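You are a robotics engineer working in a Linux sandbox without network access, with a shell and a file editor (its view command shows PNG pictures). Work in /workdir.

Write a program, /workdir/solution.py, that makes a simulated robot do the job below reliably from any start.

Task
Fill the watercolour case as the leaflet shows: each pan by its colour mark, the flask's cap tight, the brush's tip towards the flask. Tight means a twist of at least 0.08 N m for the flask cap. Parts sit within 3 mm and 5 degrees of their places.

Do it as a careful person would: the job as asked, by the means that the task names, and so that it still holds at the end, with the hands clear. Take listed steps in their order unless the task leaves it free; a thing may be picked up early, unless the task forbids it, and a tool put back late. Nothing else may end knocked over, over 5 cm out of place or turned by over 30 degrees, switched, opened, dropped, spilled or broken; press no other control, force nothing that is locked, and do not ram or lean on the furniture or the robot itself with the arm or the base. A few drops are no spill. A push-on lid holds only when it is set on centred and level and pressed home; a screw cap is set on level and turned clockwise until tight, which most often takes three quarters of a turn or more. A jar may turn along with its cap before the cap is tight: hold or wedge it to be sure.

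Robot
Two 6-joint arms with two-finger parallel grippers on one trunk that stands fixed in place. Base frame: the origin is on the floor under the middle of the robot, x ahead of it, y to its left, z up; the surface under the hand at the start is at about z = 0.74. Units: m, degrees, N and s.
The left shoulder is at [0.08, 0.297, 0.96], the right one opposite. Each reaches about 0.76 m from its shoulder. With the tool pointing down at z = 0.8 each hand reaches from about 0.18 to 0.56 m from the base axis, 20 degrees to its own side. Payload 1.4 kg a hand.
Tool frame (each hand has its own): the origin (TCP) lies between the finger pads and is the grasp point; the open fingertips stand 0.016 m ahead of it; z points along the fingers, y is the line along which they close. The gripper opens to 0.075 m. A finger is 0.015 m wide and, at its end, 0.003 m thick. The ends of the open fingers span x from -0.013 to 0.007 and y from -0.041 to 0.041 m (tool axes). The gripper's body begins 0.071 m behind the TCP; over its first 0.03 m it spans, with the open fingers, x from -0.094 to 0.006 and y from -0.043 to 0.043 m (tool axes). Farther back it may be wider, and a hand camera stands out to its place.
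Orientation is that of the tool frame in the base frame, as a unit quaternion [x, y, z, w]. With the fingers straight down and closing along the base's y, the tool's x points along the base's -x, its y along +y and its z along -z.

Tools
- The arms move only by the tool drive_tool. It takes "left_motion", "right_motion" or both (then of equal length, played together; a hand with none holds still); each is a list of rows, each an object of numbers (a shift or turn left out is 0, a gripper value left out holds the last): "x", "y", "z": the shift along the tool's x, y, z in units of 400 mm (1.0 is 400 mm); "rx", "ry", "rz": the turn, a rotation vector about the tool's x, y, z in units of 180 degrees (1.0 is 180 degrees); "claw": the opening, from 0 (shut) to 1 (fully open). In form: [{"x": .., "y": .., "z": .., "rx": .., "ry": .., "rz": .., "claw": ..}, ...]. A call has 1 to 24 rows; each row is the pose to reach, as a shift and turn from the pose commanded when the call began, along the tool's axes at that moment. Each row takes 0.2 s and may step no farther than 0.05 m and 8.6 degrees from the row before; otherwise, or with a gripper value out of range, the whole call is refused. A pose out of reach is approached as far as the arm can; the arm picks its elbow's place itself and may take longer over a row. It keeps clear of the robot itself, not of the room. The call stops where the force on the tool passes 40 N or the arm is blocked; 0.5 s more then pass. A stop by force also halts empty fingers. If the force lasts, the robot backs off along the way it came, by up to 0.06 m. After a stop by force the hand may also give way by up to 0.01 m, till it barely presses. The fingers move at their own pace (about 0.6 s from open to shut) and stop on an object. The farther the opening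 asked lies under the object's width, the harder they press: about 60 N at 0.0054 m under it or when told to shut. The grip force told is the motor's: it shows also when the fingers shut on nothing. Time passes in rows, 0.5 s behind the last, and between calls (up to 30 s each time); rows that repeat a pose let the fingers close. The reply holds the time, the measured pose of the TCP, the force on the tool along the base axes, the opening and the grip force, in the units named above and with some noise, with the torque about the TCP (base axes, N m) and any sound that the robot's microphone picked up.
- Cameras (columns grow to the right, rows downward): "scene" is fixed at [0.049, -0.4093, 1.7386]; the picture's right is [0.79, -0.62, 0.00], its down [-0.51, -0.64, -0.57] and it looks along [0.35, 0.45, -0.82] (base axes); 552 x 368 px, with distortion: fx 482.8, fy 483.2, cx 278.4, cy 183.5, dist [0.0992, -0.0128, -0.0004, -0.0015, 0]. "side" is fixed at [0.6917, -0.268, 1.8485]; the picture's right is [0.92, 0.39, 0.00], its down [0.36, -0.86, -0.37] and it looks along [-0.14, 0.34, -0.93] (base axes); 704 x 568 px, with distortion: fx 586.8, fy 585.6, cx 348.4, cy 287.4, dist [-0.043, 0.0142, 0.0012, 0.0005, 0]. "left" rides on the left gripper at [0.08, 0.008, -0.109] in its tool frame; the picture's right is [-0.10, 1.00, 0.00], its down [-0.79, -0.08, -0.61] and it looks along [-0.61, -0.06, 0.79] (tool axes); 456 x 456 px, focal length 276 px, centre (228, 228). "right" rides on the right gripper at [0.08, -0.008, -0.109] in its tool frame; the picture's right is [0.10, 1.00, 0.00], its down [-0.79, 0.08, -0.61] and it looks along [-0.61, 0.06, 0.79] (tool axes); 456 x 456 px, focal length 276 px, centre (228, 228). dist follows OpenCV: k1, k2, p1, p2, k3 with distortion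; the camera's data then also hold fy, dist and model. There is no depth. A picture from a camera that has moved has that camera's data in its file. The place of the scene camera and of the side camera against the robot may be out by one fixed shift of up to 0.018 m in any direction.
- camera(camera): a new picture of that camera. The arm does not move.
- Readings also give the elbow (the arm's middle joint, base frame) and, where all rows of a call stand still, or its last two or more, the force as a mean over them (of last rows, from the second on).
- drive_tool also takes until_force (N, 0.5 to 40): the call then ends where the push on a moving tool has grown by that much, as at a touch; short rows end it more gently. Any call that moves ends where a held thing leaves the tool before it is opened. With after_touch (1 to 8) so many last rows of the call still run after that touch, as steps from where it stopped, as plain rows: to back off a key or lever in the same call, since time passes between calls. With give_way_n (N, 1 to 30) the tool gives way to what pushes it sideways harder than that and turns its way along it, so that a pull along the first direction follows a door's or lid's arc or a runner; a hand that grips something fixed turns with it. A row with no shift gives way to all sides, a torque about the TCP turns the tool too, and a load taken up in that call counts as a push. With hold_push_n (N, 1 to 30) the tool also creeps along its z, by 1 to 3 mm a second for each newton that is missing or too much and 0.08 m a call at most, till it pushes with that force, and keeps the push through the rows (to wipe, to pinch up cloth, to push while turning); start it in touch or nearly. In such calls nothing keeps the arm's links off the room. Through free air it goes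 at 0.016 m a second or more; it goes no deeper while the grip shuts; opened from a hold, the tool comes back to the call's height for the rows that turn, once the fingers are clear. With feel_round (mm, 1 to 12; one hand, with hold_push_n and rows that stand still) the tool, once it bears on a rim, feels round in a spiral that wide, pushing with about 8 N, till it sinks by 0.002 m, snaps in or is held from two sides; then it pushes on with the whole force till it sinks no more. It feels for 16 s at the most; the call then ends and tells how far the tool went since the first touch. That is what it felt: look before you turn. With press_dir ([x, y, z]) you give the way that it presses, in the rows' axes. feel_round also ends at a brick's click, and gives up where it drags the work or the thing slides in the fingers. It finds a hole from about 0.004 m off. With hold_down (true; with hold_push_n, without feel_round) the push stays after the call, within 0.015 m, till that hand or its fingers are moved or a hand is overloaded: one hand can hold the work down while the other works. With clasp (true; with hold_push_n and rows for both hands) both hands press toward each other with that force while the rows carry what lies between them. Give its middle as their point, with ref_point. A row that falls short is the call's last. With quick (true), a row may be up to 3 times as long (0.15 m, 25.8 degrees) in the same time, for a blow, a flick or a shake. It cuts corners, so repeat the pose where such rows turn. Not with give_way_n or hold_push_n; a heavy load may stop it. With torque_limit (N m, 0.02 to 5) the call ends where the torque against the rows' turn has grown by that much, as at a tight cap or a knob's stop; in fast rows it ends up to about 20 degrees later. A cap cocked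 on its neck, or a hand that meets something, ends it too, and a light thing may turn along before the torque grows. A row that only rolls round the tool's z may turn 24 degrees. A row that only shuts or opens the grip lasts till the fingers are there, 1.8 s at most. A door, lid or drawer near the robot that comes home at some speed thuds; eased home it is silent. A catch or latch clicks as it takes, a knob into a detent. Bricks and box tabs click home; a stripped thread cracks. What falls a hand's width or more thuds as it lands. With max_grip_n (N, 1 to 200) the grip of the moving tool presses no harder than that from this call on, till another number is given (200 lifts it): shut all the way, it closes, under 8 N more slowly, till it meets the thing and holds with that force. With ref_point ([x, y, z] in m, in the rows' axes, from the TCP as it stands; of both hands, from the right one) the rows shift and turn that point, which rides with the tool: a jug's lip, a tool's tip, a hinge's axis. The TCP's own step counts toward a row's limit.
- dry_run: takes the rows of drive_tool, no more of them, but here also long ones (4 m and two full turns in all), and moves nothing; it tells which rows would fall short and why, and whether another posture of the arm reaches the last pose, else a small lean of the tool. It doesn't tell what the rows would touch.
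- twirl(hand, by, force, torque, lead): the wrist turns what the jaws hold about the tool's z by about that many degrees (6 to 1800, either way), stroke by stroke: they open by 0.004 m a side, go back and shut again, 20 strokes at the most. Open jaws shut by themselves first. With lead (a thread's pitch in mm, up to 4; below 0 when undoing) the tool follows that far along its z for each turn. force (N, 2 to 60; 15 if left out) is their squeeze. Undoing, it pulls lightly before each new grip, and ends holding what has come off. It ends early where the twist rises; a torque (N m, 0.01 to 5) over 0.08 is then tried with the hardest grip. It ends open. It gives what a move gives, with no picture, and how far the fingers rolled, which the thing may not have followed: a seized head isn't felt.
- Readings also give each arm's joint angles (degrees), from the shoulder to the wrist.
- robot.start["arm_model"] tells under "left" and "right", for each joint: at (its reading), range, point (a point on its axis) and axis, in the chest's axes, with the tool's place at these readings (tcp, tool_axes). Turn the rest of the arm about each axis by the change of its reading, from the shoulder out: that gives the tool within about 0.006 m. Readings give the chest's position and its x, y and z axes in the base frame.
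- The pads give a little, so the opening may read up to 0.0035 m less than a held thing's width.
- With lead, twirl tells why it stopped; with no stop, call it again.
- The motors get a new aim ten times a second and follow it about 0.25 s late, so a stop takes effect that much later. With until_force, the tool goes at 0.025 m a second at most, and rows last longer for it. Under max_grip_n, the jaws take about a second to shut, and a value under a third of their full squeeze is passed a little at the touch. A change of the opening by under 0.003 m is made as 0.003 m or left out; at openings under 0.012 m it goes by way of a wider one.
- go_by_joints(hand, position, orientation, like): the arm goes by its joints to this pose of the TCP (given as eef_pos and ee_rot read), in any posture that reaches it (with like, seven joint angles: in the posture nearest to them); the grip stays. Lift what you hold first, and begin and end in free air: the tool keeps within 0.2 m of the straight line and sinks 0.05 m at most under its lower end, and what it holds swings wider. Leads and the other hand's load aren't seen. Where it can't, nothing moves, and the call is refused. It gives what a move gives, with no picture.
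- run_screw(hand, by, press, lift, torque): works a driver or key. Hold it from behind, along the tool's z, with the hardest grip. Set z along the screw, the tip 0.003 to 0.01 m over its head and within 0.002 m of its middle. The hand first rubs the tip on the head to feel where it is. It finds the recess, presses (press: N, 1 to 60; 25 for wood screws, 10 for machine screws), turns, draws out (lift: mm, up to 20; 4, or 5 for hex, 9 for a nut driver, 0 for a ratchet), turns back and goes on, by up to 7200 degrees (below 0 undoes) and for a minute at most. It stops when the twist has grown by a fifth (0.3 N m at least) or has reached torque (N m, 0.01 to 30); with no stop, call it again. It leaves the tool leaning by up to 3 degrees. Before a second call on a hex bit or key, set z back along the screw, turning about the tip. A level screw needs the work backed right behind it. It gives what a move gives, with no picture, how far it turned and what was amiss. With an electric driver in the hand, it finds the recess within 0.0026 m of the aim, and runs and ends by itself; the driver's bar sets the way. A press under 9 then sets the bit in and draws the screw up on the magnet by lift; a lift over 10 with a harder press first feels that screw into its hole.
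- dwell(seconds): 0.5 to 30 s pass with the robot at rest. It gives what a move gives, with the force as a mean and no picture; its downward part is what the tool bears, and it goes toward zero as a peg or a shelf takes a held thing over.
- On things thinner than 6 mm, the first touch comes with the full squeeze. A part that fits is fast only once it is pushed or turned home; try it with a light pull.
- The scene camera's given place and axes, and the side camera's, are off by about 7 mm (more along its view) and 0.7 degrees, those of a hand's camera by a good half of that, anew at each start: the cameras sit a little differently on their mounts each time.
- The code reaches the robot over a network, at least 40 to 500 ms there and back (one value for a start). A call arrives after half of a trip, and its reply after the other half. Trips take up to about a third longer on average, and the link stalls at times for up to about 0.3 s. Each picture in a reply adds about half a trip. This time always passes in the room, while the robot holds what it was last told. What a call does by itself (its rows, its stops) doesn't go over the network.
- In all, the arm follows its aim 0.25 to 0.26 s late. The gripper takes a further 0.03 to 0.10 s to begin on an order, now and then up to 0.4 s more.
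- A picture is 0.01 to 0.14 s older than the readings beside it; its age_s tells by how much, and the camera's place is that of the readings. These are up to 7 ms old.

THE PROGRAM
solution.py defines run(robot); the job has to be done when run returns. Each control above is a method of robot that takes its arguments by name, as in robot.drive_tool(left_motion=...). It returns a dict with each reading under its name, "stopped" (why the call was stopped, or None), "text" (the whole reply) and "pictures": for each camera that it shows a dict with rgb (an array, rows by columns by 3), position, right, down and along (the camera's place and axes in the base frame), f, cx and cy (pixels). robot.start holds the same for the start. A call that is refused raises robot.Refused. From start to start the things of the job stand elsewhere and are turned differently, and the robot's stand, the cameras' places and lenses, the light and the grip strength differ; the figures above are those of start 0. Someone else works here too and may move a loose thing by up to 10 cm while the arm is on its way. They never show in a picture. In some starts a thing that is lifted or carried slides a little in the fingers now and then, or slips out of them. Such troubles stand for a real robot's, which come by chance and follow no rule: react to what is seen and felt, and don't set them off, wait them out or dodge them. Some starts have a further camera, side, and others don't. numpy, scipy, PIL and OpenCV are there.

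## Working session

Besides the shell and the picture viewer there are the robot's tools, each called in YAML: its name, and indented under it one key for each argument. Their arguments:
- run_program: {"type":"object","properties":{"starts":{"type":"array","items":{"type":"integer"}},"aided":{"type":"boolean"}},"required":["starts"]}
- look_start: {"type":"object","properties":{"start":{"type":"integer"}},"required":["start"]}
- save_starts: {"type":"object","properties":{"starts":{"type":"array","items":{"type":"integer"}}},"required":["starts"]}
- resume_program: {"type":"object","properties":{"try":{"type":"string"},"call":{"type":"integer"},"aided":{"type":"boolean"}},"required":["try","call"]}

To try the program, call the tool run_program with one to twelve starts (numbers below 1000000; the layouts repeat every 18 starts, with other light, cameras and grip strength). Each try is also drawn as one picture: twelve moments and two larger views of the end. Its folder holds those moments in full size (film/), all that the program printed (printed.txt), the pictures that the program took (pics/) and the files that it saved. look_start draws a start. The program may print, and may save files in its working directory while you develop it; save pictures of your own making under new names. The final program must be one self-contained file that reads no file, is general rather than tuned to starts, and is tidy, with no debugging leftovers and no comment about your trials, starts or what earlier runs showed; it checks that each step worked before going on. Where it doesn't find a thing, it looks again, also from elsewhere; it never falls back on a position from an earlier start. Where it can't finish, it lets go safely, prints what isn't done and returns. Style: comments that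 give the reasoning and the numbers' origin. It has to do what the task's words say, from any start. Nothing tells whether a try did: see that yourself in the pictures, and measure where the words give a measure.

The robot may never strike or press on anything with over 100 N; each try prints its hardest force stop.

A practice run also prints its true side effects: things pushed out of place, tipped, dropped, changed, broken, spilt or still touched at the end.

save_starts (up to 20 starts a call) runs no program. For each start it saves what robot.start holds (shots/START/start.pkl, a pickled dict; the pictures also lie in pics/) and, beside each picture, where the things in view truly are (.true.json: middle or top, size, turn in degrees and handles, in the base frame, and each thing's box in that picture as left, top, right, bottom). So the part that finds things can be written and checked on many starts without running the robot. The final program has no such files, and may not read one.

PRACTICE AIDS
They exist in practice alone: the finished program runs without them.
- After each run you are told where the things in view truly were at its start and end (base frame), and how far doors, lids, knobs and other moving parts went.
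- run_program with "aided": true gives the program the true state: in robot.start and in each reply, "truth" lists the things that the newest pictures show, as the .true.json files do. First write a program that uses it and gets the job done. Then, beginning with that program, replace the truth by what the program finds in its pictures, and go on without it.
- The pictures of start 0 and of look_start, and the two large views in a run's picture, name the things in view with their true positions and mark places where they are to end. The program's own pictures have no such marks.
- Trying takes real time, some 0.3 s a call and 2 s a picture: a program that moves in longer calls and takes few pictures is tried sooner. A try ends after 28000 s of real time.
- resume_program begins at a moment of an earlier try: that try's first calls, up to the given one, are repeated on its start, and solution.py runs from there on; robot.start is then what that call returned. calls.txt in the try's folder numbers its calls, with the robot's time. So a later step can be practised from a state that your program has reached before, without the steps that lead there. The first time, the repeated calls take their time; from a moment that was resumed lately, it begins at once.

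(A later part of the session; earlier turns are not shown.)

run_program:
  starts: [101,102,103,110]
  aided: true

```text
start 101: the program ran to its end; ended at 801 s after 422 calls; force stops 0; side effects: none; picture: runs/027_start101/film.png
truly, at the start (base frame, m): watercolour case middle [0.601, -0.021, 0.752], turned 147.0 degrees; pan insert middle [0.626, 0.294, 0.751], turned -105.0 degrees; paint pan middle [0.506, -0.268, 0.747], turned 163.0 degrees; paint pan middle [0.411, 0.108, 0.747], turned 59.0 degrees; paint pan middle [0.482, 0.32, 0.747], turned -1.0 degrees; paint pan middle [0.499, -0.389, 0.747], turned -30.0 degrees; paint pan middle [0.49, 0.167, 0.747], turned -59.0 degrees; paint pan middle [0.628, -0.213, 0.747], turned -78.0 degrees; paint pan middle [0.331, -0.203, 0.747], turned -7.0 degrees; paint pan middle [0.333, 0.141, 0.747], turned 118.0 degrees; water flask middle [0.569, -0.264, 0.764], turned 34.0 degrees; wash brush middle [0.668, -0.31, 0.757], turned -126.0 degrees; flask cap middle [0.543, -0.334, 0.747], turned 8.0 degrees
truly, at the end (base frame, m): watercolour case middle [0.374, -0.016, 0.752], turned 178.0 degrees; pan insert middle [0.403, -0.036, 0.763], turned 178.0 degrees; paint pan middle [0.456, -0.063, 0.759], turned 178.0 degrees; paint pan middle [0.421, -0.061, 0.759], turned -2.0 degrees; paint pan middle [0.385, -0.06, 0.759], turned 178.0 degrees; paint pan middle [0.349, -0.058, 0.759], turned -2.0 degrees; paint pan middle [0.458, -0.013, 0.759], turned 178.0 degrees; paint pan middle [0.422, -0.011, 0.759], turned -2.0 degrees; paint pan middle [0.387, -0.01, 0.759], turned -2.0 degrees; paint pan middle [0.35, -0.009, 0.759], turned -2.0 degrees; water flask middle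 [0.285, -0.043, 0.776], turned 86.0 degrees; wash brush middle [0.393, 0.041, 0.764], turned 178.0 degrees; flask cap middle [0.285, -0.043, 0.797], turned -87.0 degrees
.0,-58.0,-716.0,0.0) = True (376.0,-16.0,0.2,177.3)true(374,-16,0,178,t0)
 419     sits p102 brush = True fit69/0.96 [-0.3 -0.  -0.1  0.1  0.8  0.2] true(393,41,18,178,t18)
 419   < put_in = True 
 419  < install = True 
 419 < achieve = True 
 419 CHECKPOINT achieve ('brush',) t=792.2 cpu=45
 419 > inspect
 421   see_base p103 (-30.0,18.0,-727.6,0.0) = True (374.2,-17.5,-1.1,177.4)true(374,-16,0,178,t0)
 421   sits p103 insert = True fit221/0.98 [-0.  -0.1 -0.   0.3 -0.2  0. ] true(403,-36,12,178,t0)
 421   see_base p103 (-84.0,43.0,-727.6,0.0) = True (374.2,-17.5,-1.1,177.4)true(374,-16,0,178,t0)
 421   sits p103 yellow = True fit62/0.91 [-1.  -0.1  0.5 -0.1 -0.1  0.1] true(456,-63,12,178,t0)
 421   see_base p103 (-48.0,43.0,-727.6,0.0) = True (374.2,-17.5,-1.1,177.4)true(374,-16,0,178,t0)
 421   sits p103 orange = True fit67/1.00 [-0.8 -0.2  0.6 -0.1 -0.3  0.1] true(421,-61,12,-2,t0)
 421   see_base p103 (-12.0,43.0,-727.6,0.0) = True (374.2,-17.5,-1.1,177.4)true(374,-16,0,178,t0)
 421   sits p103 red = True fit65/1.00 [-0.7 -0.2  0.2 -0.1 -0.4  0.1] true(385,-60,12,178,t0)
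 421   see_base p103 (24.0,43.0,-727.6,0.0) = True (374.2,-17.5,-1.1,177.4)true(374,-16,0,178,t0)
 421   sits p103 purple = True fit68/1.00 [-0.6 -0.2  0.2 -0.2 -0.2  0.1] true(349,-58,12,-2,t0)
 421   see_base p103 (-84.0,-7.0,-727.6,0.0) = True (374.2,-17.5,-1.1,177.4)true(374,-16,0,178,t0)
 421   sits p103 blue = True fit55/1.00 [-1.  -0.4  0.3  0.1 -0.1  0.1] true(458,-13,12,178,t0)
 421   see_base p103 (-48.0,-7.0,-727.6,0.0) = True (374.2,-17.5,-1.1,177.4)true(374,-16,0,178,t0)
 421   sits p103 green = True fit65/1.00 [-0.8 -0.5  0.1 -0.1 -0.2  0.1] true(422,-11,12,-2,t0)
 421   see_base p103 (-12.0,-7.0,-727.6,0.0) = True (374.2,-17.5,-1.1,177.4)true(374,-16,0,178,t0)
 421   sits p103 brown = True fit67/1.00 [-0.7 -0.5 -0.  -0.2 -0.3  0.2] true(387,-10,12,-2,t0)
 421   see_base p103 (24.0,-7.0,-727.6,0.0) = True (374.2,-17.5,-1.1,177.4)true(374,-16,0,178,t0)
 421   sits p103 black = True fit68/1.00 [ 0.2 -0.1 -0.2 -0.3 -0.1 -0. ] true(350,-9,12,-2,t0)
 421   see_base p103 (88.0,30.0,-689.6,0.0) = True (374.4,-17.1,-0.1,177.3)true(374,-16,0,178,t0)
 421   sits p103 cap = True fit29/1.00 [-0.3 -0.1 -0.1 -0.   0.2 -0. ] true(285,-43,50,-87,t0)
 421   see_base p103 (-17.0,-58.0,-716.0,0.0) = True (374.4,-17.1,-0.1,177.3)true(374,-16,0,178,t0)
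 421   sits p103 brush = True fit72/1.00 [ 0.4 -0.1 -0.   0.  -0.5  0.1] true(393,41,18,178,t18)
 421 < inspect = None 
The case is filled.

start 102: the program ran to its end; ended at 1053 s after 709 calls; force stops 0; side effects: none; picture: runs/027_start102/film.png
truly, at the start (base frame, m): watercolour case middle [0.528, 0.024, 0.752], turned 6.0 degrees; pan insert middle [0.592, 0.222, 0.751], turned 0.0 degrees; paint pan middle [0.541, -0.201, 0.747], turned -59.0 degrees; paint pan middle [0.484, 0.366, 0.747], turned -102.0 degrees; paint pan middle [0.33, 0.382, 0.747], turned -53.0 degrees; paint pan middle [0.441, -0.316, 0.747], turned 160.0 degrees; paint pan middle [0.432, 0.153, 0.747], turned 125.0 degrees; paint pan middle [0.362, -0.142, 0.747], turned -146.0 degrees; paint pan middle [0.412, -0.207, 0.747], turned 110.0 degrees; paint pan middle [0.363, 0.297, 0.747], turned 29.0 degrees; water flask middle [0.493, -0.115, 0.764], turned -83.0 degrees; wash brush middle [0.615, -0.193, 0.757], turned -63.0 degrees; flask cap middle [0.562, -0.307, 0.747], turned -80.0 degrees
truly, at the end (base frame, m): watercolour case middle [0.383, -0.033, 0.752], turned -62.0 degrees; pan insert middle [0.385, 0.003, 0.763], turned -62.0 degrees; paint pan middle [0.382, 0.062, 0.759], turned -62.0 degrees; paint pan middle [0.399, 0.031, 0.759], turned -62.0 degrees; paint pan middle [0.416, -0.001, 0.759], turned -62.0 degrees; paint pan middle [0.432, -0.033, 0.759], turned 118.0 degrees; paint pan middle [0.338, 0.039, 0.759], turned 118.0 degrees; paint pan middle [0.355, 0.007, 0.759], turned -62.0 degrees; paint pan middle [0.372, -0.024, 0.759], turned 118.0 degrees; paint pan middle [0.388, -0.056, 0.759], turned 118.0 degrees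; water flask middle [0.447, -0.097, 0.776], turned 28.0 degrees; wash brush middle [0.324, -0.045, 0.764], turned -61.0 degrees; flask cap middle [0.426, -0.109, 0.788], turned 121.0 degrees
)true(383,-33,0,-62,t0)
 702    sits p202 cap = False fit11/0.28 [-0.2 -0.7 -0.2  0.1 -0.1  0. ] true(426,-109,30,121,t65)
 704    see_base p203 (88.0,30.0,-689.6,0.0) = True (385.0,-34.4,0.2,-61.5)true(383,-33,0,-62,t0)
 704    sits p203 cap = False fit16/0.38 [-0.8  1.8  0.3 -0.2 -0.   0. ] true(426,-109,30,121,t65)
 704  < tighten = False 
 706   view_case right = True (383.4,-34.3,0.0,-61.6)true(383,-33,0,-62,t0)
 706 < achieve = False 
 706 CHECKPOINT achieve ('cap',) t=1046.0 cpu=54
 706 > inspect
 708   see_base p205 (-30.0,18.0,-727.6,0.0) = True (383.2,-33.4,-1.4,-61.8)true(383,-33,0,-62,t0)
 708   sits p205 insert = True fit191/0.98 [ 0.   0.1 -0.1 -0.3  0.1  0. ] true(385,3,12,-62,t0)
 708   see_base p205 (-84.0,43.0,-727.6,0.0) = True (383.2,-33.3,-1.4,-61.8)true(383,-33,0,-62,t0)
 708   sits p205 yellow = True fit40/0.91 [-0.2  0.9  0.2  0.  -0.2 -0.1] true(382,62,12,-62,t0)
 708   see_base p205 (-48.0,43.0,-727.6,0.0) = True (383.2,-33.3,-1.4,-61.8)true(383,-33,0,-62,t0)
 708   sits p205 orange = True fit63/1.00 [-0.1  0.9  0.1  0.  -0.   0. ] true(399,31,12,-62,t0)
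 708   see_base p205 (-12.0,43.0,-727.6,0.0) = True (383.2,-33.3,-1.4,-61.8)true(383,-33,0,-62,t0)
 708   sits p205 red = True fit68/1.00 [ 0.   1.   0.   0.2 -0.  -0.1] true(416,-1,12,-62,t0)
 708   see_base p205 (24.0,43.0,-727.6,0.0) = True (383.2,-33.3,-1.4,-61.8)true(383,-33,0,-62,t0)
 708   sits p205 purple = True fit68/1.00 [-0.2  0.6  0.1  0.2  0.1  0.2] true(432,-33,12,118,t0)
 708   see_base p205 (-84.0,-7.0,-727.6,0.0) = True (383.2,-33.3,-1.4,-61.8)true(383,-33,0,-62,t0)
 708   sits p205 blue = True fit68/1.00 [-0.2  0.9  0.   0.1 -0.2  0. ] true(338,39,12,118,t0)
 708   see_base p205 (-48.0,-7.0,-727.6,0.0) = True (383.2,-33.3,-1.4,-61.8)true(383,-33,0,-62,t0)
 708   sits p205 green = True fit68/1.00 [ 0.1  0.8 -0.   0.1 -0.   0.2] true(355,7,12,-62,t0)
 708   see_base p205 (-12.0,-7.0,-727.6,0.0) = True (383.2,-33.3,-1.4,-61.8)true(383,-33,0,-62,t0)
 708   sits p205 brown = True fit63/1.00 [-0.6  0.8 -0.  -0.  -0.  -0. ] true(372,-24,12,118,t0)
 708   see_base p205 (24.0,-7.0,-727.6,0.0) = True (383.2,-33.3,-1.4,-61.8)true(383,-33,0,-62,t0)
 708   sits p205 black = True fit68/1.00 [-0.4  0.  -0.4  0.1  0.   0.1] true(388,-56,12,118,t0)
 708   see_base p205 (-17.0,-58.0,-716.0,0.0) = True (383.2,-34.0,-0.4,-61.5)true(383,-33,0,-62,t0)
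 708   sits p205 brush = True fit68/0.94 [-0.6  0.2  0.3  0.  -0.4  0.3] true(324,-45,18,-61,t18)
 708 < inspect = None 
Not done: cap

start 103: the program ran to its end; ended at 1169 s after 777 calls; force stops 1, the hardest at 40 N; side effects: none; picture: runs/027_start103/film.png
truly, at the start (base frame, m): watercolour case middle [0.59, -0.098, 0.752], turned 178.0 degrees; pan insert middle [0.639, 0.163, 0.751], turned -85.0 degrees; paint pan middle [0.275, -0.239, 0.747], turned 90.0 degrees; paint pan middle [0.529, 0.045, 0.747], turned -1.0 degrees; paint pan middle [0.301, 0.192, 0.747], turned 30.0 degrees; paint pan middle [0.314, -0.335, 0.747], turned 30.0 degrees; paint pan middle [0.349, -0.028, 0.747], turned -135.0 degrees; paint pan middle [0.537, -0.31, 0.747], turned 51.0 degrees; paint pan middle [0.429, -0.339, 0.747], turned -90.0 degrees; paint pan middle [0.479, 0.249, 0.747], turned 41.0 degrees; water flask middle [0.597, -0.28, 0.764], turned 146.0 degrees; wash brush middle [0.699, -0.281, 0.757], turned -75.0 degrees; flask cap middle [0.441, -0.26, 0.747], turned 115.0 degrees
truly, at the end (base frame, m): watercolour case middle [0.381, -0.085, 0.752], turned 175.0 degrees; pan insert middle [0.409, -0.106, 0.763], turned 175.0 degrees; paint pan middle [0.46, -0.135, 0.759], turned 175.0 degrees; paint pan middle [0.425, -0.133, 0.759], turned -5.0 degrees; paint pan middle [0.389, -0.13, 0.759], turned -5.0 degrees; paint pan middle [0.353, -0.126, 0.759], turned 175.0 degrees; paint pan middle [0.465, -0.087, 0.759], turned -5.0 degrees; paint pan middle [0.43, -0.083, 0.759], turned 175.0 degrees; paint pan middle [0.394, -0.08, 0.759], turned -5.0 degrees; paint pan middle [0.358, -0.077, 0.759], turned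 -5.0 degrees; water flask middle [0.33, -0.128, 0.778], turned -95.0 degrees; wash brush middle [0.403, -0.03, 0.764], turned 175.0 degrees; flask cap middle [0.354, -0.131, 0.791], turned -155.0 degrees
81,-85,0,175,t0)
 768    sits p222 cap = False fit0/0.00 [0. 0. 0. 0. 0. 0.] true(354,-131,32,-155,t63)
 770    see_base p223 (88.0,30.0,-689.6,0.0) = True (384.5,-86.3,-0.6,174.0)true(381,-85,0,175,t0)
 770    sits p223 cap = False fit1/0.03 [-0.1 -0.2  0.   0.  -0.  -0. ] true(354,-131,32,-155,t63)
 770  < tighten = False 
 772   view_case right = True (383.7,-85.2,0.0,174.3)true(381,-85,0,175,t0)
 772 < achieve = False 
 772 CHECKPOINT achieve ('cap',) t=1160.5 cpu=71
 772 > inspect
 774   see_base p225 (-30.0,18.0,-727.6,0.0) = True (383.5,-85.0,-1.0,174.4)true(381,-85,0,175,t0)
 774   sits p225 insert = True fit211/0.86 [-0.  -0.1  0.1  0.3 -0.1  0. ] true(409,-106,12,175,t0)
 774   see_base p225 (-84.0,43.0,-727.6,0.0) = True (383.5,-85.0,-1.0,174.4)true(381,-85,0,175,t0)
 774   sits p225 yellow = False fit55/0.81 [-0.4 -0.6 -0.1  0.1 -0.4 -0. ] true(460,-135,12,175,t0)
 774   see_base p225 (-48.0,43.0,-727.6,0.0) = True (383.5,-85.0,-1.0,174.4)true(381,-85,0,175,t0)
 774   sits p225 orange = True fit66/0.99 [-1.   0.3  0.6 -0.2 -0.1 -0.1] true(425,-133,12,-5,t0)
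 774   see_base p225 (-12.0,43.0,-727.6,0.0) = True (383.5,-85.0,-1.0,174.4)true(381,-85,0,175,t0)
 774   sits p225 red = True fit64/1.00 [-0.9  0.4  0.1 -0.1 -0.2 -0. ] true(389,-130,12,-5,t0)
 774   see_base p225 (-84.0,-7.0,-727.6,0.0) = True (383.5,-85.0,-1.0,174.4)true(381,-85,0,175,t0)
 774   sits p225 blue = True fit44/0.98 [-1.  -0.1  0.2  0.  -0.4  0.4] true(465,-87,12,-5,t0)
 774   see_base p225 (-48.0,-7.0,-727.6,0.0) = True (383.5,-85.0,-1.0,174.4)true(381,-85,0,175,t0)
 774   sits p225 green = True fit60/0.92 [-0.9 -0.1 -0.1  0.  -0.5  0.2] true(430,-83,12,175,t0)
 774   see_base p225 (-12.0,-7.0,-727.6,0.0) = True (383.5,-85.0,-1.0,174.4)true(381,-85,0,175,t0)
 774   sits p225 brown = True fit67/1.00 [-0.7 -0.   0.  -0.  -0.   0.1] true(394,-80,12,-5,t0)
 774   see_base p225 (24.0,-7.0,-727.6,0.0) = True (383.5,-85.0,-1.0,174.4)true(381,-85,0,175,t0)
 774   sits p225 black = True fit66/0.97 [-0.6 -0.1 -0.4  0.1 -0.1  0.2] true(358,-77,12,-5,t0)
 774   see_base p225 (-17.0,-58.0,-716.0,0.0) = True (383.6,-85.2,-0.0,174.3)true(381,-85,0,175,t0)
 774   sits p225 brush = True fit64/0.89 [ 1.3 -0.2  0.1  0.   0.1 -0.1] true(403,-30,18,175,t18)
 776   see_base p226 (-84.0,43.0,-727.6,0.0) = True (385.4,-85.6,-0.4,174.2)true(381,-85,0,175,t0)
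 776   sits p226 yellow = True fit65/0.96 [-0.  -0.7  0.1 -0.1 -0.1  0.1] true(460,-135,12,175,t0)
 776 < inspect = None 
Not done: purple, cap

start 110: the program ran to its end; ended at 1342 s after 900 calls; force stops 0; side effects: none; picture: runs/027_start110/film.png
truly, at the start (base frame, m): watercolour case middle [0.708, -0.102, 0.752], turned 19.0 degrees; pan insert middle [0.726, 0.266, 0.751], turned -176.0 degrees; paint pan middle [0.434, -0.282, 0.747], turned -96.0 degrees; paint pan middle [0.389, -0.007, 0.747], turned 66.0 degrees; paint pan middle [0.562, 0.121, 0.747], turned -52.0 degrees; paint pan middle [0.504, -0.489, 0.747], turned 92.0 degrees; paint pan middle [0.434, -0.117, 0.747], turned 0.0 degrees; paint pan middle [0.514, -0.215, 0.747], turned -25.0 degrees; paint pan middle [0.564, -0.294, 0.747], turned -110.0 degrees; paint pan middle [0.457, 0.125, 0.747], turned 175.0 degrees; water flask middle [0.656, -0.284, 0.764], turned 94.0 degrees; wash brush middle [0.77, -0.344, 0.757], turned -116.0 degrees; flask cap middle [0.546, -0.422, 0.747], turned 16.0 degrees
truly, at the end (base frame, m): watercolour case middle [0.374, -0.092, 0.752], turned 66.0 degrees; pan insert middle [0.345, -0.111, 0.763], turned 66.0 degrees; paint pan middle [0.3, -0.151, 0.759], turned -114.0 degrees; paint pan middle [0.315, -0.118, 0.759], turned 66.0 degrees; paint pan middle [0.33, -0.085, 0.759], turned -114.0 degrees; paint pan middle [0.344, -0.052, 0.759], turned 66.0 degrees; paint pan middle [0.346, -0.171, 0.759], turned 66.0 degrees; paint pan middle [0.361, -0.138, 0.759], turned 66.0 degrees; paint pan middle [0.375, -0.106, 0.759], turned -114.0 degrees; paint pan middle [0.39, -0.072, 0.759], turned -114.0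 degrees; water flask middle [0.656, -0.284, 0.764], turned 94.0 degrees; wash brush middle [0.42, -0.13, 0.764], turned 66.0 degrees; flask cap middle [0.546, -0.422, 0.747], turned 16.0 degrees
flask 120.0m 3141.6m = True (657.3,-280.3,0.0,3.6)t0true(656,-284,0,94,t0)
 893    < search = True 
 893   < pick = None 
 893  < install = False 
 895   view_case right = True (371.9,-91.2,0.0,66.3)true(374,-92,0,66,t0)
 895 < achieve = False 
 895 CHECKPOINT achieve ('flask',) t=1333.6 cpu=164
 895 > inspect
 897   see_base p362 (-30.0,18.0,-727.6,0.0) = True (372.8,-91.3,-1.4,66.4)true(374,-92,0,66,t0)
 897   sits p362 insert = False fit178/0.99 [ 0.  -0.1  0.1  0.2  0.1  0. ] true(345,-111,12,66,t0)
 897   see_base p362 (-84.0,43.0,-727.6,0.0) = True (372.8,-91.3,-1.4,66.4)true(374,-92,0,66,t0)
 897   sits p362 yellow = True fit30/1.00 [-0.3 -0.2  0.   0.1 -0.  -0.1] true(300,-151,12,-114,t0)
 897   see_base p362 (-48.0,43.0,-727.6,0.0) = True (372.8,-91.3,-1.4,66.4)true(374,-92,0,66,t0)
 897   sits p362 orange = True fit68/1.00 [-0.2 -0.1  0.3  0.1 -0.2 -0.1] true(315,-118,12,66,t0)
 897   see_base p362 (-12.0,43.0,-727.6,0.0) = True (372.8,-91.3,-1.4,66.4)true(374,-92,0,66,t0)
 897   sits p362 red = True fit67/1.00 [-0.  -0.2  0.2  0.1  0.1 -0.3] true(330,-85,12,-114,t0)
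 897   see_base p362 (24.0,43.0,-727.6,0.0) = True (372.8,-91.3,-1.4,66.4)true(374,-92,0,66,t0)
 897   sits p362 purple = True fit68/1.00 [ 0.2 -0.4  0.2  0.1 -0.  -0.2] true(344,-52,12,66,t0)
 897   see_base p362 (-84.0,-7.0,-727.6,0.0) = True (372.8,-91.3,-1.4,66.4)true(374,-92,0,66,t0)
 897   sits p362 blue = True fit62/0.91 [-0.4 -0.3 -0.3 -0.  -0.2  0.1] true(346,-171,12,66,t0)
 897   see_base p362 (-48.0,-7.0,-727.6,0.0) = True (372.8,-91.3,-1.4,66.4)true(374,-92,0,66,t0)
 897   sits p362 green = True fit68/1.00 [-0.2 -0.4  0.2 -0.2 -0.1 -0.1] true(361,-138,12,66,t0)
 897   see_base p362 (-12.0,-7.0,-727.6,0.0) = True (372.8,-91.3,-1.4,66.4)true(374,-92,0,66,t0)
 897   sits p362 brown = True fit67/1.00 [-0.1 -0.8 -0.1 -0.1  0.1  0. ] true(375,-106,12,-114,t0)
 897   see_base p362 (24.0,-7.0,-727.6,0.0) = True (372.8,-91.3,-1.4,66.4)true(374,-92,0,66,t0)
 897   sits p362 black = True fit68/1.00 [ 0.6 -0.7  0.1 -0.   0.2 -0. ] true(390,-72,12,-114,t0)
 897   see_base p362 (-17.0,-58.0,-716.0,0.0) = True (372.7,-92.0,-0.4,66.2)true(374,-92,0,66,t0)
 897   sits p362 brush = True fit72/1.00 [ 1.   0.1 -0.7 -0.   0.1 -0.1] true(420,-130,17,66,t32)
 899   see_base p363 (-30.0,18.0,-727.6,0.0) = True (372.6,-92.3,-1.2,66.1)true(374,-92,0,66,t0)
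 899   sits p363 insert = True fit210/0.99 [ 0.6  0.  -0.6  0.4  0.1  0.2] true(345,-111,12,66,t0)
 899 < inspect = None 
Not done: flask, cap
```

```bash
cd /workdir; for s in 101 102 103 110; do echo == $s; grep -E "CHECKPOINT|STOPPED" runs/027_start$s/printed.txt | cut -c1-90 | tr '\n' ';' | sed 's/CHECKPOINT//g; s/achieve//g'; echo; done; awk '/> achieve flask/{f=1} f' runs/027_start101/printed.txt | cut -c1-170 | grep -v see_base | head -70
```

```text
== 101
  72  calibrate () t=123.0 cpu=18;  72  survey () t=123.0 cpu=33; 100  bring_case () t=187.9 cpu=35; 123  calibrate () t=237.5 cpu=37; 145   ('insert',) t=265.3 cpu=37; 168   ('yellow',) t=307.4 cpu=37; 187   ('orange',) t=346.6 cpu=38; 204   ('red',) t=383.5 cpu=38; 226   ('purple',) t=424.9 cpu=39; 245   ('blue',) t=463.9 cpu=39; 265   ('green',) t=503.9 cpu=40; 284   ('brown',) t=533.0 cpu=40; 305   ('black',) t=574.4 cpu=41; 328   ('flask',) t=615.5 cpu=43; 385     STOPPED drive_tool stopped in row 5 (right hand): the torque grew by the amount a; 394   ('cap',) t=756.9 cpu=43; 419   ('brush',) t=792.2 cpu=45;
== 102
  71  calibrate () t=115.7 cpu=16;  71  survey () t=115.7 cpu=31; 113  bring_case () t=200.9 cpu=34; 135  calibrate () t=245.9 cpu=35; 162   ('insert',) t=278.0 cpu=36; 209   ('yellow',) t=350.8 cpu=38; 223   ('orange',) t=376.0 cpu=38; 242   ('red',) t=405.8 cpu=39; 264   ('purple',) t=442.9 cpu=39; 283   ('blue',) t=474.8 cpu=40; 304   ('green',) t=512.3 cpu=40; 326   ('brown',) t=549.2 cpu=41; 349   ('black',) t=588.8 cpu=41; 369   ('flask',) t=625.1 cpu=42; 494   ('cap',) t=790.1 cpu=46; 513   ('brush',) t=816.0 cpu=46; 611   ('cap',) t=934.0 cpu=50; 706   ('cap',) t=1046.0 cpu=54;
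== 103
  73  calibrate () t=118.9 cpu=21;  73  survey () t=118.9 cpu=36; 104  bring_case () t=184.8 cpu=37; 127  calibrate () t=224.0 cpu=39; 150   ('insert',) t=253.8 cpu=40; 170   ('yellow',) t=288.0 cpu=40; 190   ('orange',) t=322.6 cpu=41; 209   ('red',) t=353.4 cpu=41; 231   ('purple',) t=393.1 cpu=42; 291   ('blue',) t=488.0 cpu=43; 310   ('green',) t=522.5 cpu=44; 331   ('brown',) t=554.7 cpu=44; 353   ('black',) t=594.1 cpu=45; 396   ('flask',) t=668.7 cpu=49; 455     STOPPED drive_tool stopped in row 8 (right hand): the force on the tool passed it; 560   ('cap',) t=902.3 cpu=58; 579   ('brush',) t=928.3 cpu=58; 595   ('purple',) t=952.5 cpu=63; 681   ('cap',) t=1054.1 cpu=66; 685   ('purple',) t=1058.1 cpu=68; 772   ('cap',) t=1160.5 cpu=71;
== 110
  79  calibrate () t=126.2 cpu=22; 113  survey () t=186.3 cpu=41; 168  bring_case () t=282.8 cpu=45; 189  calibrate () t=318.6 cpu=47; 232   ('insert',) t=382.6 cpu=49; 254   ('yellow',) t=418.1 cpu=50; 275   ('orange',) t=453.4 cpu=50; 292   ('red',) t=479.9 cpu=50; 314   ('purple',) t=519.6 cpu=51; 330   ('blue',) t=546.5 cpu=52; 352   ('green',) t=584.9 cpu=52; 370   ('brown',) t=612.0 cpu=53; 389   ('black',) t=647.4 cpu=53; 547   ('flask',) t=872.1 cpu=96; 571   ('brush',) t=909.1 cpu=97; 733   ('flask',) t=1117.7 cpu=126; 895   ('flask',) t=1333.6 cpu=164;
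 305 > achieve flask
 305  > install flask
 305   > pick flask 
 309     see p85 flask 20.0m 209.4m = False (568.1,-265.7,0.2,32.9)true(569,-264,0,34,t0)
 309     see p85 flask 130.0m 3141.6m = True (567.6,-265.3,2.2,33.8)true(569,-264,0,34,t0)
 313     settle right (565.2,-266.9,37.2,33.8) = 0.5m [-0.1 -0.2 -0.5]
 314     close_on <flask right w32 lean15 c0.5 gap31.4> = True 
 315     see_held <flask right w32 lean15 c0.5 gap31.4> p86 [0. 0. 0.] = True [-2.6  0.   1.2 -0.2  1.4  0.1]
 316   < pick = <flask right w32 lean15 c0.5 gap31.4> 
 316   > put_in <flask right w32 lean15 c0.5 gap31.4>
 317     carry <flask right w32 lean15 c0.5 gap31.1> (285.5,-43.7,41.6,87.9) = True 
 318     see_held <flask right w32 lean15 c0.5 gap31.1> p87 = True [ 1.5  0.3  7.5  0.3 -1.  -0.2]
 320     see_held <flask right w32 lean15 c0.5 gap31.1> p88 = True [ 0.   0.  -0.2  0.1  0.3  0.1]
 320     aim <flask right w32 lean15 c0.5 gap31.1> (88.0,30.0,-727.6,-90.0) 29.5m = True 
 324     settle right (285.0,-46.1,75.8,26.1) = 0.9m [0.3 0.8 0.2]
 325     tip_in <flask right w32 lean15 c0.5 gap31.1> (286.1,-43.0,11.9,87.5) 0 = True [-0.7 -0.4  1.5 -0.1  0.3 -0.2]
 328     sits p89 flask = True fit70/0.93 [ 0.3  0.8  0.8 -0.3 -0.4 -0.5] true(285,-43,12,87,t0)
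 328   < put_in = True 
 328  < install = True 
 328 < achieve = True 
 328 CHECKPOINT achieve ('flask',) t=615.5 cpu=43
 328 > achieve cap
 328  > install cap
 328   > pick cap 
 330     see p90 cap 20.0m 209.4m = True (542.4,-336.2,0.1,0.8)true(543,-334,0,8,t0)
 334     settle right (542.4,-336.2,19.6,0.0) = 0.8m [ 0.2  0.3 -0.7]
 335     close_on <cap right w29 lean0 c0.5 gap27.8> = True 
 336     see_held <cap right w29 lean0 c0.5 gap27.8> p91 [0. 0. 0.] = True [-0.2 -0.4  0.2 -0.3 -0.   0. ]
 337   < pick = <cap right w29 lean0 c0.5 gap27.8> 
 337   > put_in <cap right w29 lean0 c0.5 gap27.8>
 339     carry <cap right w29 lean0 c0.5 gap27.8> (285.7,-42.8,77.7,-92.5) = True 
 340     see_held <cap right w29 lean0 c0.5 gap27.8> p92 = True [ 0.   0.7 -2.  -1.8 -0.  -0. ]
 340     aim <cap right w29 lean0 c0.5 gap27.8> (88.0,30.0,-689.6,90.0) 28.0m = True 
 344     settle right (285.7,-48.4,81.7,-164.1) = 0.7m [-0.3 -0.4 -0.5]
   follows 93 0.005474534555683919 29 32 0.006971440368731097
 349     tip_on <cap right w29 lean0 c0.5 gap27.8> (284.8,-41.9,49.6,-92.3) 0 = True [-0.7  1.1  7.2  0.3  0.1  0.1]
 349    > tighten
 351      settle right (284.3,-42.0,70.4,0.0) = 1.5m [-0.2  1.1  1. ]
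   stroke True 0.03 0.06 0.0281 [ 0.8  2.3  0.9 -0.5  0.1 -0.1]
 355      settle right (284.3,-42.0,70.4,0.0) = 1.1m [-0.2 -0.4 -1. ]
   stroke True 0.04 0.07 0.0281 [ 2.7  1.1  1.6 -0.5  0.3 -0.1]
 359      settle right (284.3,-42.0,70.4,0.0) = 0.4m [-0.3  0.  -0.3]
   stroke True 0.0 0.05 0.0281 [ 1.1  1.9  1.5 -0.6 -0.1  0.1]
 363      settle right (284.3,-42.0,70.4,0.0) = 1.4m [-0.1 -0.2 -1.4]
   stroke True 0.02 0.04 0.0281 [ 2.   1.6  1.9 -0.3  0.3 -0.3]
 367      settle right (284.3,-42.0,70.4,0.0) = 0.8m [-0.5 -0.1 -0.6]
   stroke True 0.01 0.07 0.0281 [ 0.9  1.8  1.8 -0.2  0.1 -0. ]
 371      settle right (284.3,-42.0,70.4,0.0) = 0.3m [-0.1  0.2 -0.2]
   stroke True 0.01 0.06 0.0281 [ 1.4  1.5  1.9 -0.4  0.1 -0.3]
 375      settle right (284.3,-42.0,70.4,0.0) = 1.0m [-0.4  0.  -0.9]
   stroke True 0.0 0.03 0.0278 [ 0.4  0.8  1.5 -0.2 -0.   0.1]
 379      settle right (284.3,-42.0,70.4,0.0) = 0.7m [ 0.1  0.6 -0.2]
   stroke True -0.01 0.11 0.0278 [ 1.4  1.4  2.4 -0.1  0.1 -0.8]
 383      settle right (284.3,-42.0,70.4,0.0) = 0.6m [-0.5 -0.2 -0.3]
 385     STOPPED drive_tool stopped in row 5 (right hand): the torque grew by the amount asked; the commanded pose is now the measured one
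   stroke False 0.05 0.04 0.0278 [  0.1   0.2   0.9  -0.2  -0.3 -69.8]
   nudge 0.21 0.0278
   nudge 0.33 0.0274
 392      sits p94 cap = False fit26/0.62 [-0.5  0.2  0.1 -0.2 -0.  -0. ] true(285,-43,50,-87,t0)
 394      sits p95 cap = True fit34/0.85 [-0.3  0.3  0.3 -0.1 -0.2 -0. ] true(285,-43,50,-87,t0)
 394    < tighten = True 
 394   < put_in = True 
 394  < install = True 
 394 < achieve = True 
 394 CHECKPOINT achieve ('cap',) t=756.9 cpu=43
 394 > achieve brush
 394  > install brush
 394   > pick brush 
 396     see p96 brush 20.0m 209.4m = False (668.7,-312.2,16.6,-126.4)true(668,-310,12,-126,t0)
 396     see p96 brush 130.0m 3141.6m = False (668.7,-312.2,16.6,-126.4)true(668,-310,12,-126,t0)
```

```bash
cd /workdir; awk '/> achieve cap/{f=1} f' runs/027_start102/printed.txt | cut -c1-170 | grep -v see_base | head -70
```

```text
 369 > achieve cap
 369  > install cap
 369   > pick cap 
 371     see p102 cap 20.0m 209.4m = True (564.0,-309.5,0.2,3.9)true(562,-307,0,-80,t0)
 375     settle right (564.0,-309.5,19.7,0.0) = 0.8m [ 0.7 -0.4 -0.2]
 376     close_on <cap right w29 lean0 c1.0 gap27.8> = True 
 377     see_held <cap right w29 lean0 c1.0 gap27.8> p103 [0. 0. 0.] = True [ 0.5 -0.3 -0.4 -0.6  0.1  0. ]
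 378   < pick = <cap right w29 lean0 c1.0 gap27.8> 
 378   > put_in <cap right w29 lean0 c1.0 gap27.8>
 380     carry <cap right w29 lean0 c1.0 gap27.8> (455.0,-98.7,78.1,-151.5) = True 
 381     see_held <cap right w29 lean0 c1.0 gap27.8> p104 = True [ 0.   0.4 -0.5 -0.8  0.  -0. ]
 381     aim <cap right w29 lean0 c1.0 gap27.8> (88.0,30.0,-689.6,-90.0) 28.0m = True 
 385     settle right (445.3,-99.6,85.9,129.5) = 3.2m [-2.3 -1.  -2. ]
   follows 105 0.004758121488769862 37 26 0.009699936764718253
 389     tip_on <cap right w29 lean0 c1.0 gap27.8> (452.0,-95.4,51.2,-151.4) 0 = False [ 0.9  0.9 14.5  0.  -0.5  0.1]
 391     see_held <cap right w29 lean0 c1.0 gap27.8> p106 = True [ 0.   0.  -0.   0.6  0.  -0. ]
 391     aim <cap right w29 lean0 c1.0 gap27.8> (88.0,30.0,-689.6,-90.0) 28.0m = True 
 392     settle right (458.0,-93.1,86.3,113.1) = 1.2m [ 0.7 -1.  -0. ]
   follows 107 0.0038955914802315528 35 31 0.0044918280466813565
 396     tip_on <cap right w29 lean0 c1.0 gap27.5> (452.0,-96.0,51.4,-151.4) 1 = False [ 0.9  1.   8.4  0.2 -0.3 -0.2]
 398     see_held <cap right w29 lean0 c1.0 gap27.5> p108 = True [ 0.  -0.1  0.   0.2  0.  -0. ]
 398     aim <cap right w29 lean0 c1.0 gap27.5> (88.0,30.0,-689.6,-90.0) 28.0m = True 
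 399     settle right (445.0,-100.5,86.2,121.3) = 1.3m [-0.1  0.7  1. ]
   follows 109 0.007209243767816065 26 28 0.01604983343878752
 404     tip_on <cap right w29 lean0 c1.0 gap27.5> (451.9,-96.6,51.5,-151.7) 2 = True [-1.7  0.8 15.4 -0.2  0.4 -0.3]
 404    > tighten
 406      settle right (451.5,-96.2,72.1,0.0) = 1.3m [ 0.4 -1.2 -0.2]
 410      sits p110 cap = False fit10/0.24 [-0.4 -0.4 -0.   0.  -0.1  0. ] true(426,-110,30,122,t66)
 412      sits p111 cap = False fit12/0.32 [ 0.2 -0.6 -0.2  0.   0.   0. ] true(426,-110,30,122,t66)
 414      sits p112 cap = False fit5/0.12 [-0.2  0.2  0.1 -0.  -0.  -0. ] true(426,-110,30,122,t66)
 414    < tighten = False 
 414   < put_in = False 
 414  < install = False 
 416   view_case right = True (383.3,-34.8,0.0,-61.5)true(384,-33,0,-62,t0)
 416  > tighten
 421    settle right (452.3,-98.2,70.4,0.0) = 1.4m [-0.3  0.5  1.3]
 425    sits p115 cap = False fit8/0.19 [-0.6 -0.6 -0.1  0.  -0.1 -0. ] true(426,-110,29,121,t67)
 427    sits p116 cap = False fit14/0.35 [ 0.1 -0.4 -0.1  0.  -0.  -0. ] true(426,-110,29,121,t67)
 429    sits p117 cap = False fit13/0.32 [-0.5 -0.   0.2 -0.  -0.  -0. ] true(426,-110,29,121,t67)
 429  < tighten = False 
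 431   view_case right = True (383.8,-34.4,0.0,-61.5)true(384,-33,0,-62,t0)
 431  > tighten
 436    settle right (452.4,-98.4,70.3,0.0) = 0.8m [-0.7 -0.3 -0.3]
 440    sits p120 cap = False fit7/0.17 [ 0.3 -0.6 -0.1  0.   0.1  0. ] true(426,-110,30,122,t65)
 442    sits p121 cap = False fit15/0.38 [ 0.2 -0.7 -0.3  0.1  0.   0. ] true(426,-110,30,122,t65)
 444    sits p122 cap = False fit11/0.27 [-0.5  0.3  0.1  0.  -0.  -0. ] true(426,-110,30,122,t65)
 444  < tighten = False 
 446   view_case right = True (383.4,-34.3,0.0,-61.5)true(384,-33,0,-62,t0)
 446  > tighten
 453    settle right (452.3,-98.2,70.6,0.0) = 2.3m [-0.6 -1.1 -2. ]
 457    sits p125 cap = False fit15/0.35 [ 0.6  0.1  0.1 -0.   0.  -0. ] true(426,-110,30,122,t65)
 459    sits p126 cap = False fit14/0.36 [-0.1 -0.9 -0.2  0.1 -0.  -0. ] true(426,-110,30,122,t65)
 461    sits p127 cap = False fit11/0.27 [-0.7  0.4  0.1  0.  -0.   0. ] true(426,-110,30,122,t65)
 461  < tighten = False 
 463   view_case right = True (383.8,-34.5,0.0,-61.5)true(384,-33,0,-62,t0)
 463  > tighten
 470    settle right (452.5,-99.0,70.5,0.0) = 0.7m [-0.2 -0.6  0.1]
 474    sits p130 cap = False fit6/0.14 [ 0.5 -0.1 -0.   0.   0.   0. ] true(426,-110,30,122,t65)
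 476    sits p131 cap = False fit14/0.35 [ 0.4 -0.8 -0.3  0.1  0.   0. ] true(426,-110,30,122,t65)
 478    sits p132 cap = False fit8/0.20 [-0.4  0.8  0.2 -0.1 -0.   0. ] true(426,-110,30,122,t65)
 478  < tighten = False 
 480   view_case right = True (383.5,-34.7,0.0,-61.6)true(384,-33,0,-62,t0)
 480  > tighten
 484    settle right (452.2,-98.1,70.5,0.0) = 1.3m [-0.9 -0.5  0.8]
 488    sits p135 cap = False fit13/0.31 [-0.7 -0.2 -0.1  0.  -0.  -0. ] true(426,-110,30,122,t65)
 490    sits p136 cap = False fit14/0.35 [ 0.4 -0.9 -0.3  0.1  0.  -0. ] true(426,-110,30,122,t65)
 492    sits p137 cap = False fit14/0.34 [-0.4  0.1  0.1 -0.  -0.   0. ] true(426,-110,30,122,t65)
 492  < tighten = False 
 494   view_case right = True (383.6,-34.3,0.0,-61.5)true(384,-33,0,-62,t0)
 494 < achieve = False 
```

```bash
cd /workdir; awk '/> achieve flask/{f=1} f' runs/027_start103/printed.txt | cut -c1-170 | grep -v see_base | head -110
```

```text
 353 > achieve flask
 353  > install flask
 353   > pick flask 
 357     see p93 flask 20.0m 209.4m = False (602.0,-281.7,-2.1,-34.1)true(597,-280,0,146,t0)
 357     see p93 flask 130.0m 3141.6m = False (602.0,-281.7,-2.1,-34.1)true(597,-280,0,146,t0)
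 357    > search flask
 359      see p94 flask 160.0m 3141.6m = True (604.3,-282.2,0.1,-34.5)true(597,-280,0,146,t0)
 359    < search = True 
 361     see p95 flask 20.0m 209.4m = False (604.3,-282.2,0.1,-34.5)true(597,-280,0,146,t0)
 361     see p95 flask 130.0m 3141.6m = False (604.3,-282.2,0.1,-34.5)true(597,-280,0,146,t0)
 361    > search flask
 363      see p96 flask 160.0m 3141.6m = True (593.6,-282.8,-5.3,-34.5)true(597,-280,0,146,t0)
 363    < search = True 
 365     see p97 flask 20.0m 209.4m = False (593.6,-282.8,-5.3,-34.5)true(597,-280,0,146,t0)
 365     see p97 flask 130.0m 3141.6m = False (593.6,-282.8,-5.3,-34.5)true(597,-280,0,146,t0)
 365    > search flask
 367      see p98 flask 160.0m 3141.6m = False (593.6,-282.8,-5.3,-34.5)true(597,-280,0,146,t0)
 367      see_askew p98 flask 120.0m 3141.6m = True (602.4,-282.5,0.0,-34.6)t0true(597,-280,0,146,t0)
 367    < search = True 
 369     see p99 flask 20.0m 209.4m = False (602.4,-282.5,0.0,-34.6)true(597,-280,0,146,t0)
 369     see p99 flask 130.0m 3141.6m = False (602.4,-282.5,0.0,-34.6)true(597,-280,0,146,t0)
 369    > search flask
 371      see p100 flask 160.0m 3141.6m = True (605.2,-282.4,2.2,-34.4)true(597,-280,0,146,t0)
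 371    < search = True 
 373     see p101 flask 20.0m 209.4m = True (600.9,-278.9,3.0,-33.9)true(597,-280,0,146,t0)
 377     settle right (597.1,-276.3,38.1,-33.9) = 0.5m [ 0.2 -0.1 -0.4]
 378     close_on <flask right w32 lean25 c1.6 gap31.5> = True 
 379     see_held <flask right w32 lean25 c1.6 gap31.5> p102 [0. 0. 0.] = False [-0.  0.  0.  0.  0.  0.]
 380   < pick = <flask right w32 lean25 c1.6 gap31.5> 
 380   > put_in <flask right w32 lean25 c1.6 gap31.5>
 382     carry <flask right w32 lean25 c1.6 gap31.5> (295.0,-109.1,41.3,84.8) = True 
 383     see_held <flask right w32 lean25 c1.6 gap31.5> p103 = True [ 0.1  0.2  1.2 -0.  -0.7 -0. ]
 383     aim <flask right w32 lean25 c1.6 gap31.5> (88.0,30.0,-727.6,-90.0) 29.5m = True 
 386     settle right (292.7,-111.7,67.4,54.7) = 0.5m [ 0.1  0.4 -0.3]
 387     tip_in <flask right w32 lean25 c1.6 gap31.3> (293.4,-107.4,10.8,84.6) 0 = False [ 0.  -3.9 13.3 -0.8  0.2 -0.6]
 389     see_held <flask right w32 lean25 c1.6 gap31.3> p104 = True [ 0.1  0.1  0.3  0.2 -1.  -0.2]
 389     aim <flask right w32 lean25 c1.6 gap31.3> (88.0,30.0,-727.6,-90.0) 29.5m = True 
 392     settle right (293.1,-111.6,68.1,113.4) = 1.0m [-0.  -0.2 -1. ]
 393     tip_in <flask right w32 lean25 c1.6 gap31.3> (293.7,-106.9,11.1,84.5) 1 = True [-1.5 -0.9  1.2  0.1  0.7 -0.1]
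 396     sits p105 flask = True fit68/0.89 [-0.2  1.1  0.9 -0.4 -0.5  0.8] true(291,-108,12,-95,t0)
 396   < put_in = True 
 396  < install = True 
 396 < achieve = True 
 396 CHECKPOINT achieve ('flask',) t=668.7 cpu=49
 396 > achieve cap
 396  > install cap
 396   > pick cap 
 400     see p106 cap 20.0m 209.4m = True (444.6,-260.6,0.2,5.2)true(441,-260,0,115,t0)
 404     settle right (444.6,-260.6,19.7,0.0) = 1.7m [-1.2  0.2 -1.2]
 405     close_on <cap right w29 lean0 c0.5 gap27.4> = True 
 406     see_held <cap right w29 lean0 c0.5 gap27.4> p107 [0. 0. 0.] = True [ 0.1  0.1 -0.3  0.9  0.  -0. ]
 407   < pick = <cap right w29 lean0 c0.5 gap27.4> 
 407   > put_in <cap right w29 lean0 c0.5 gap27.4>
 408     carry <cap right w29 lean0 c0.5 gap27.4> (294.0,-107.8,77.4,84.5) = True 
 409     see_held <cap right w29 lean0 c0.5 gap27.4> p108 = True [ 0.  -0.1  0.1  0.5 -0.   0. ]
 409     aim <cap right w29 lean0 c0.5 gap27.4> (88.0,30.0,-689.6,-90.0) 28.0m = True 
 412     settle right (292.2,-114.0,84.6,-171.4) = 1.4m [-0.5 -0.2 -1.3]
   follows 109 0.006863436870055972 25 19 0.01087597677367591
 416     tip_on <cap right w29 lean0 c0.5 gap27.4> (292.6,-106.7,49.4,84.7) 0 = False [-1.5  1.6 17.7  0.5  0.3  0.1]
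 418     see_held <cap right w29 lean0 c0.5 gap27.4> p110 = True [ 0.2 -0.1 -0.5  0.2  0.   0. ]
 418     aim <cap right w29 lean0 c0.5 gap27.4> (88.0,30.0,-689.6,-90.0) 28.0m = True 
 422     settle right (293.6,-99.3,84.2,158.5) = 0.5m [ 0.   0.4 -0.2]
   follows 111 0.00742877141824394 28 17 0.011382177531296334
 426     tip_on <cap right w29 lean0 c0.5 gap27.4> (292.4,-106.8,49.5,84.6) 1 = False [-0.2  0.6 18.8  0.2  0.1  0.1]
 428     see_held <cap right w29 lean0 c0.5 gap27.4> p112 = True [-0.1 -2.7 -2.4 -8.   0.   0. ]
 430     see_held <cap right w29 lean0 c0.5 gap27.4> p113 = True [-0.1  1.2 -0.3 11.7 -0.  -0. ]
 431     carry <cap right w29 lean0 c0.5 gap27.4> (293.5,-106.7,77.7,84.6) = True 
 432     see_held <cap right w29 lean0 c0.5 gap27.4> p114 = True [ 0.2  0.3  1.4 -7.   0.   0. ]
 434     see_held <cap right w29 lean0 c0.5 gap27.4> p115 = True [-0.1  0.2  0.9  0.6 -0.  -0. ]
 434     aim <cap right w29 lean0 c0.5 gap27.4> (88.0,30.0,-689.6,-90.0) 28.0m = True 
 438     settle right (294.1,-99.3,83.6,-177.3) = 1.7m [-1.4 -0.5 -0.8]
   follows 116 0.00626213862712266 27 17 0.011861271744708857
 442     tip_on <cap right w29 lean0 c0.5 gap27.4> (293.1,-106.6,49.6,84.6) 2 = False [-1.7  1.1 18.1  0.3  0.3 -0.1]
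 444     see_held <cap right w29 lean0 c0.5 gap27.4> p117 = True [ 0.1 -0.1 -0.1  1.2  0.  -0. ]
 444     aim <cap right w29 lean0 c0.5 gap27.4> (88.0,30.0,-689.6,-90.0) 28.0m = True 
 447     settle right (293.6,-114.1,83.7,178.2) = 1.1m [ 1.   0.3 -0.1]
   follows 118 0.006186731999361039 22 22 0.00809921654810375
 451     tip_on <cap right w29 lean0 c0.5 gap27.4> (293.4,-107.3,49.7,84.5) 3 = False [ 0.3  0.6 14.3  0.4 -0.   0.1]
 452    > put_back <cap right w29 lean0 c0.5 gap27.4>
 453      carry <cap right w29 lean0 c0.5 gap27.4> (290.0,-240.0,20.0,180.0) = True 
 454      see_held <cap right w29 lean0 c0.5 gap27.4> p119 = True [-0.2  0.6  0.2  0.6 -0.1  0. ]
 455     STOPPED drive_tool stopped in row 8 (right hand): the force on the tool passed its limit at 40 N (the readings are from after the stop); the commanded pose is no
 458    < put_back = None 
 458   < put_in = False 
 458  < install = False 
 460   view_case right = True (383.3,-85.0,0.0,174.4)true(381,-85,0,175,t0)
 460  > install cap
 460   > pick cap 
 462     see p121 cap 20.0m 209.4m = False (279.8,-247.8,0.0,-180.0)true(277,-247,44,-75,t0)
 462     see p121 cap 130.0m 3141.6m = False (279.8,-247.8,0.0,-180.0)true(277,-247,44,-75,t0)
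 462    > search cap
 464      see p122 cap 160.0m 3141.6m = False (279.8,-247.8,0.0,-180.0)true(277,-247,44,-75,t0)
 464      see_askew p122 cap 120.0m 3141.6m = True (278.4,-247.2,43.6,-176.5)t10true(277,-247,44,-75,t0)
 464    < search = True 
 466     see_askew p123 cap 15.0m 261.8m = True (276.2,-247.6,46.9,-176.6)t10true(277,-247,44,-75,t0)
 470     settle right (279.3,-246.8,66.1,57.8) = 0.4m [-0.4 -0.  -0.1]
 471     close_on <cap right w29 lean0 c0.5 gap27.5> = True 
 472     see_held <cap right w29 lean0 c0.5 gap27.5> p124 [0. 0. 0.] = True [ 0.2  0.1  1.2 -0.  -0.2  0. ]
 473   < pick = <cap right w29 lean0 c0.5 gap27.5> 
 473   > put_in <cap right w29 lean0 c0.5 gap27.5>
 474     carry <cap right w29 lean0 c0.5 gap27.5> (292.8,-106.2,78.4,-155.6) = True 
 475     see_held <cap right w29 lean0 c0.5 gap27.5> p125 = True [ 0.   0.2 -0.3 -0.3 -0.6  0. ]
 475     aim <cap right w29 lean0 c0.5 gap27.5> (88.0,30.0,-689.6,30.0) 28.0m = True 
 479     settle right (292.0,-113.9,86.3,-172.8) = 2.1m [-1.5  0.3  1.4]
   follows 126 0.005987526132671506 13 21 0.019415118335026516
 484     tip_on <cap right w29 lean0 c0.5 gap27.4> (292.7,-105.9,49.3,-155.6) 0 = True [-0.5 -0.9 19.6 -0.2 -0.  -0. ]
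 484    > tighten
 486      settle right (292.7,-106.4,70.6,0.0) = 0.2m [ 0.   0.2 -0.1]
 490      sits p127 cap = False fit5/0.12 [-0.9 -0.2  0.2  0.  -0.1 -0. ] true(300,-98,68,-31,t0)
 492      sits p128 cap = False fit1/0.03 [ 0.2 -0.4  0.1  0.   0.   0. ] true(300,-98,68,-31,t0)
```

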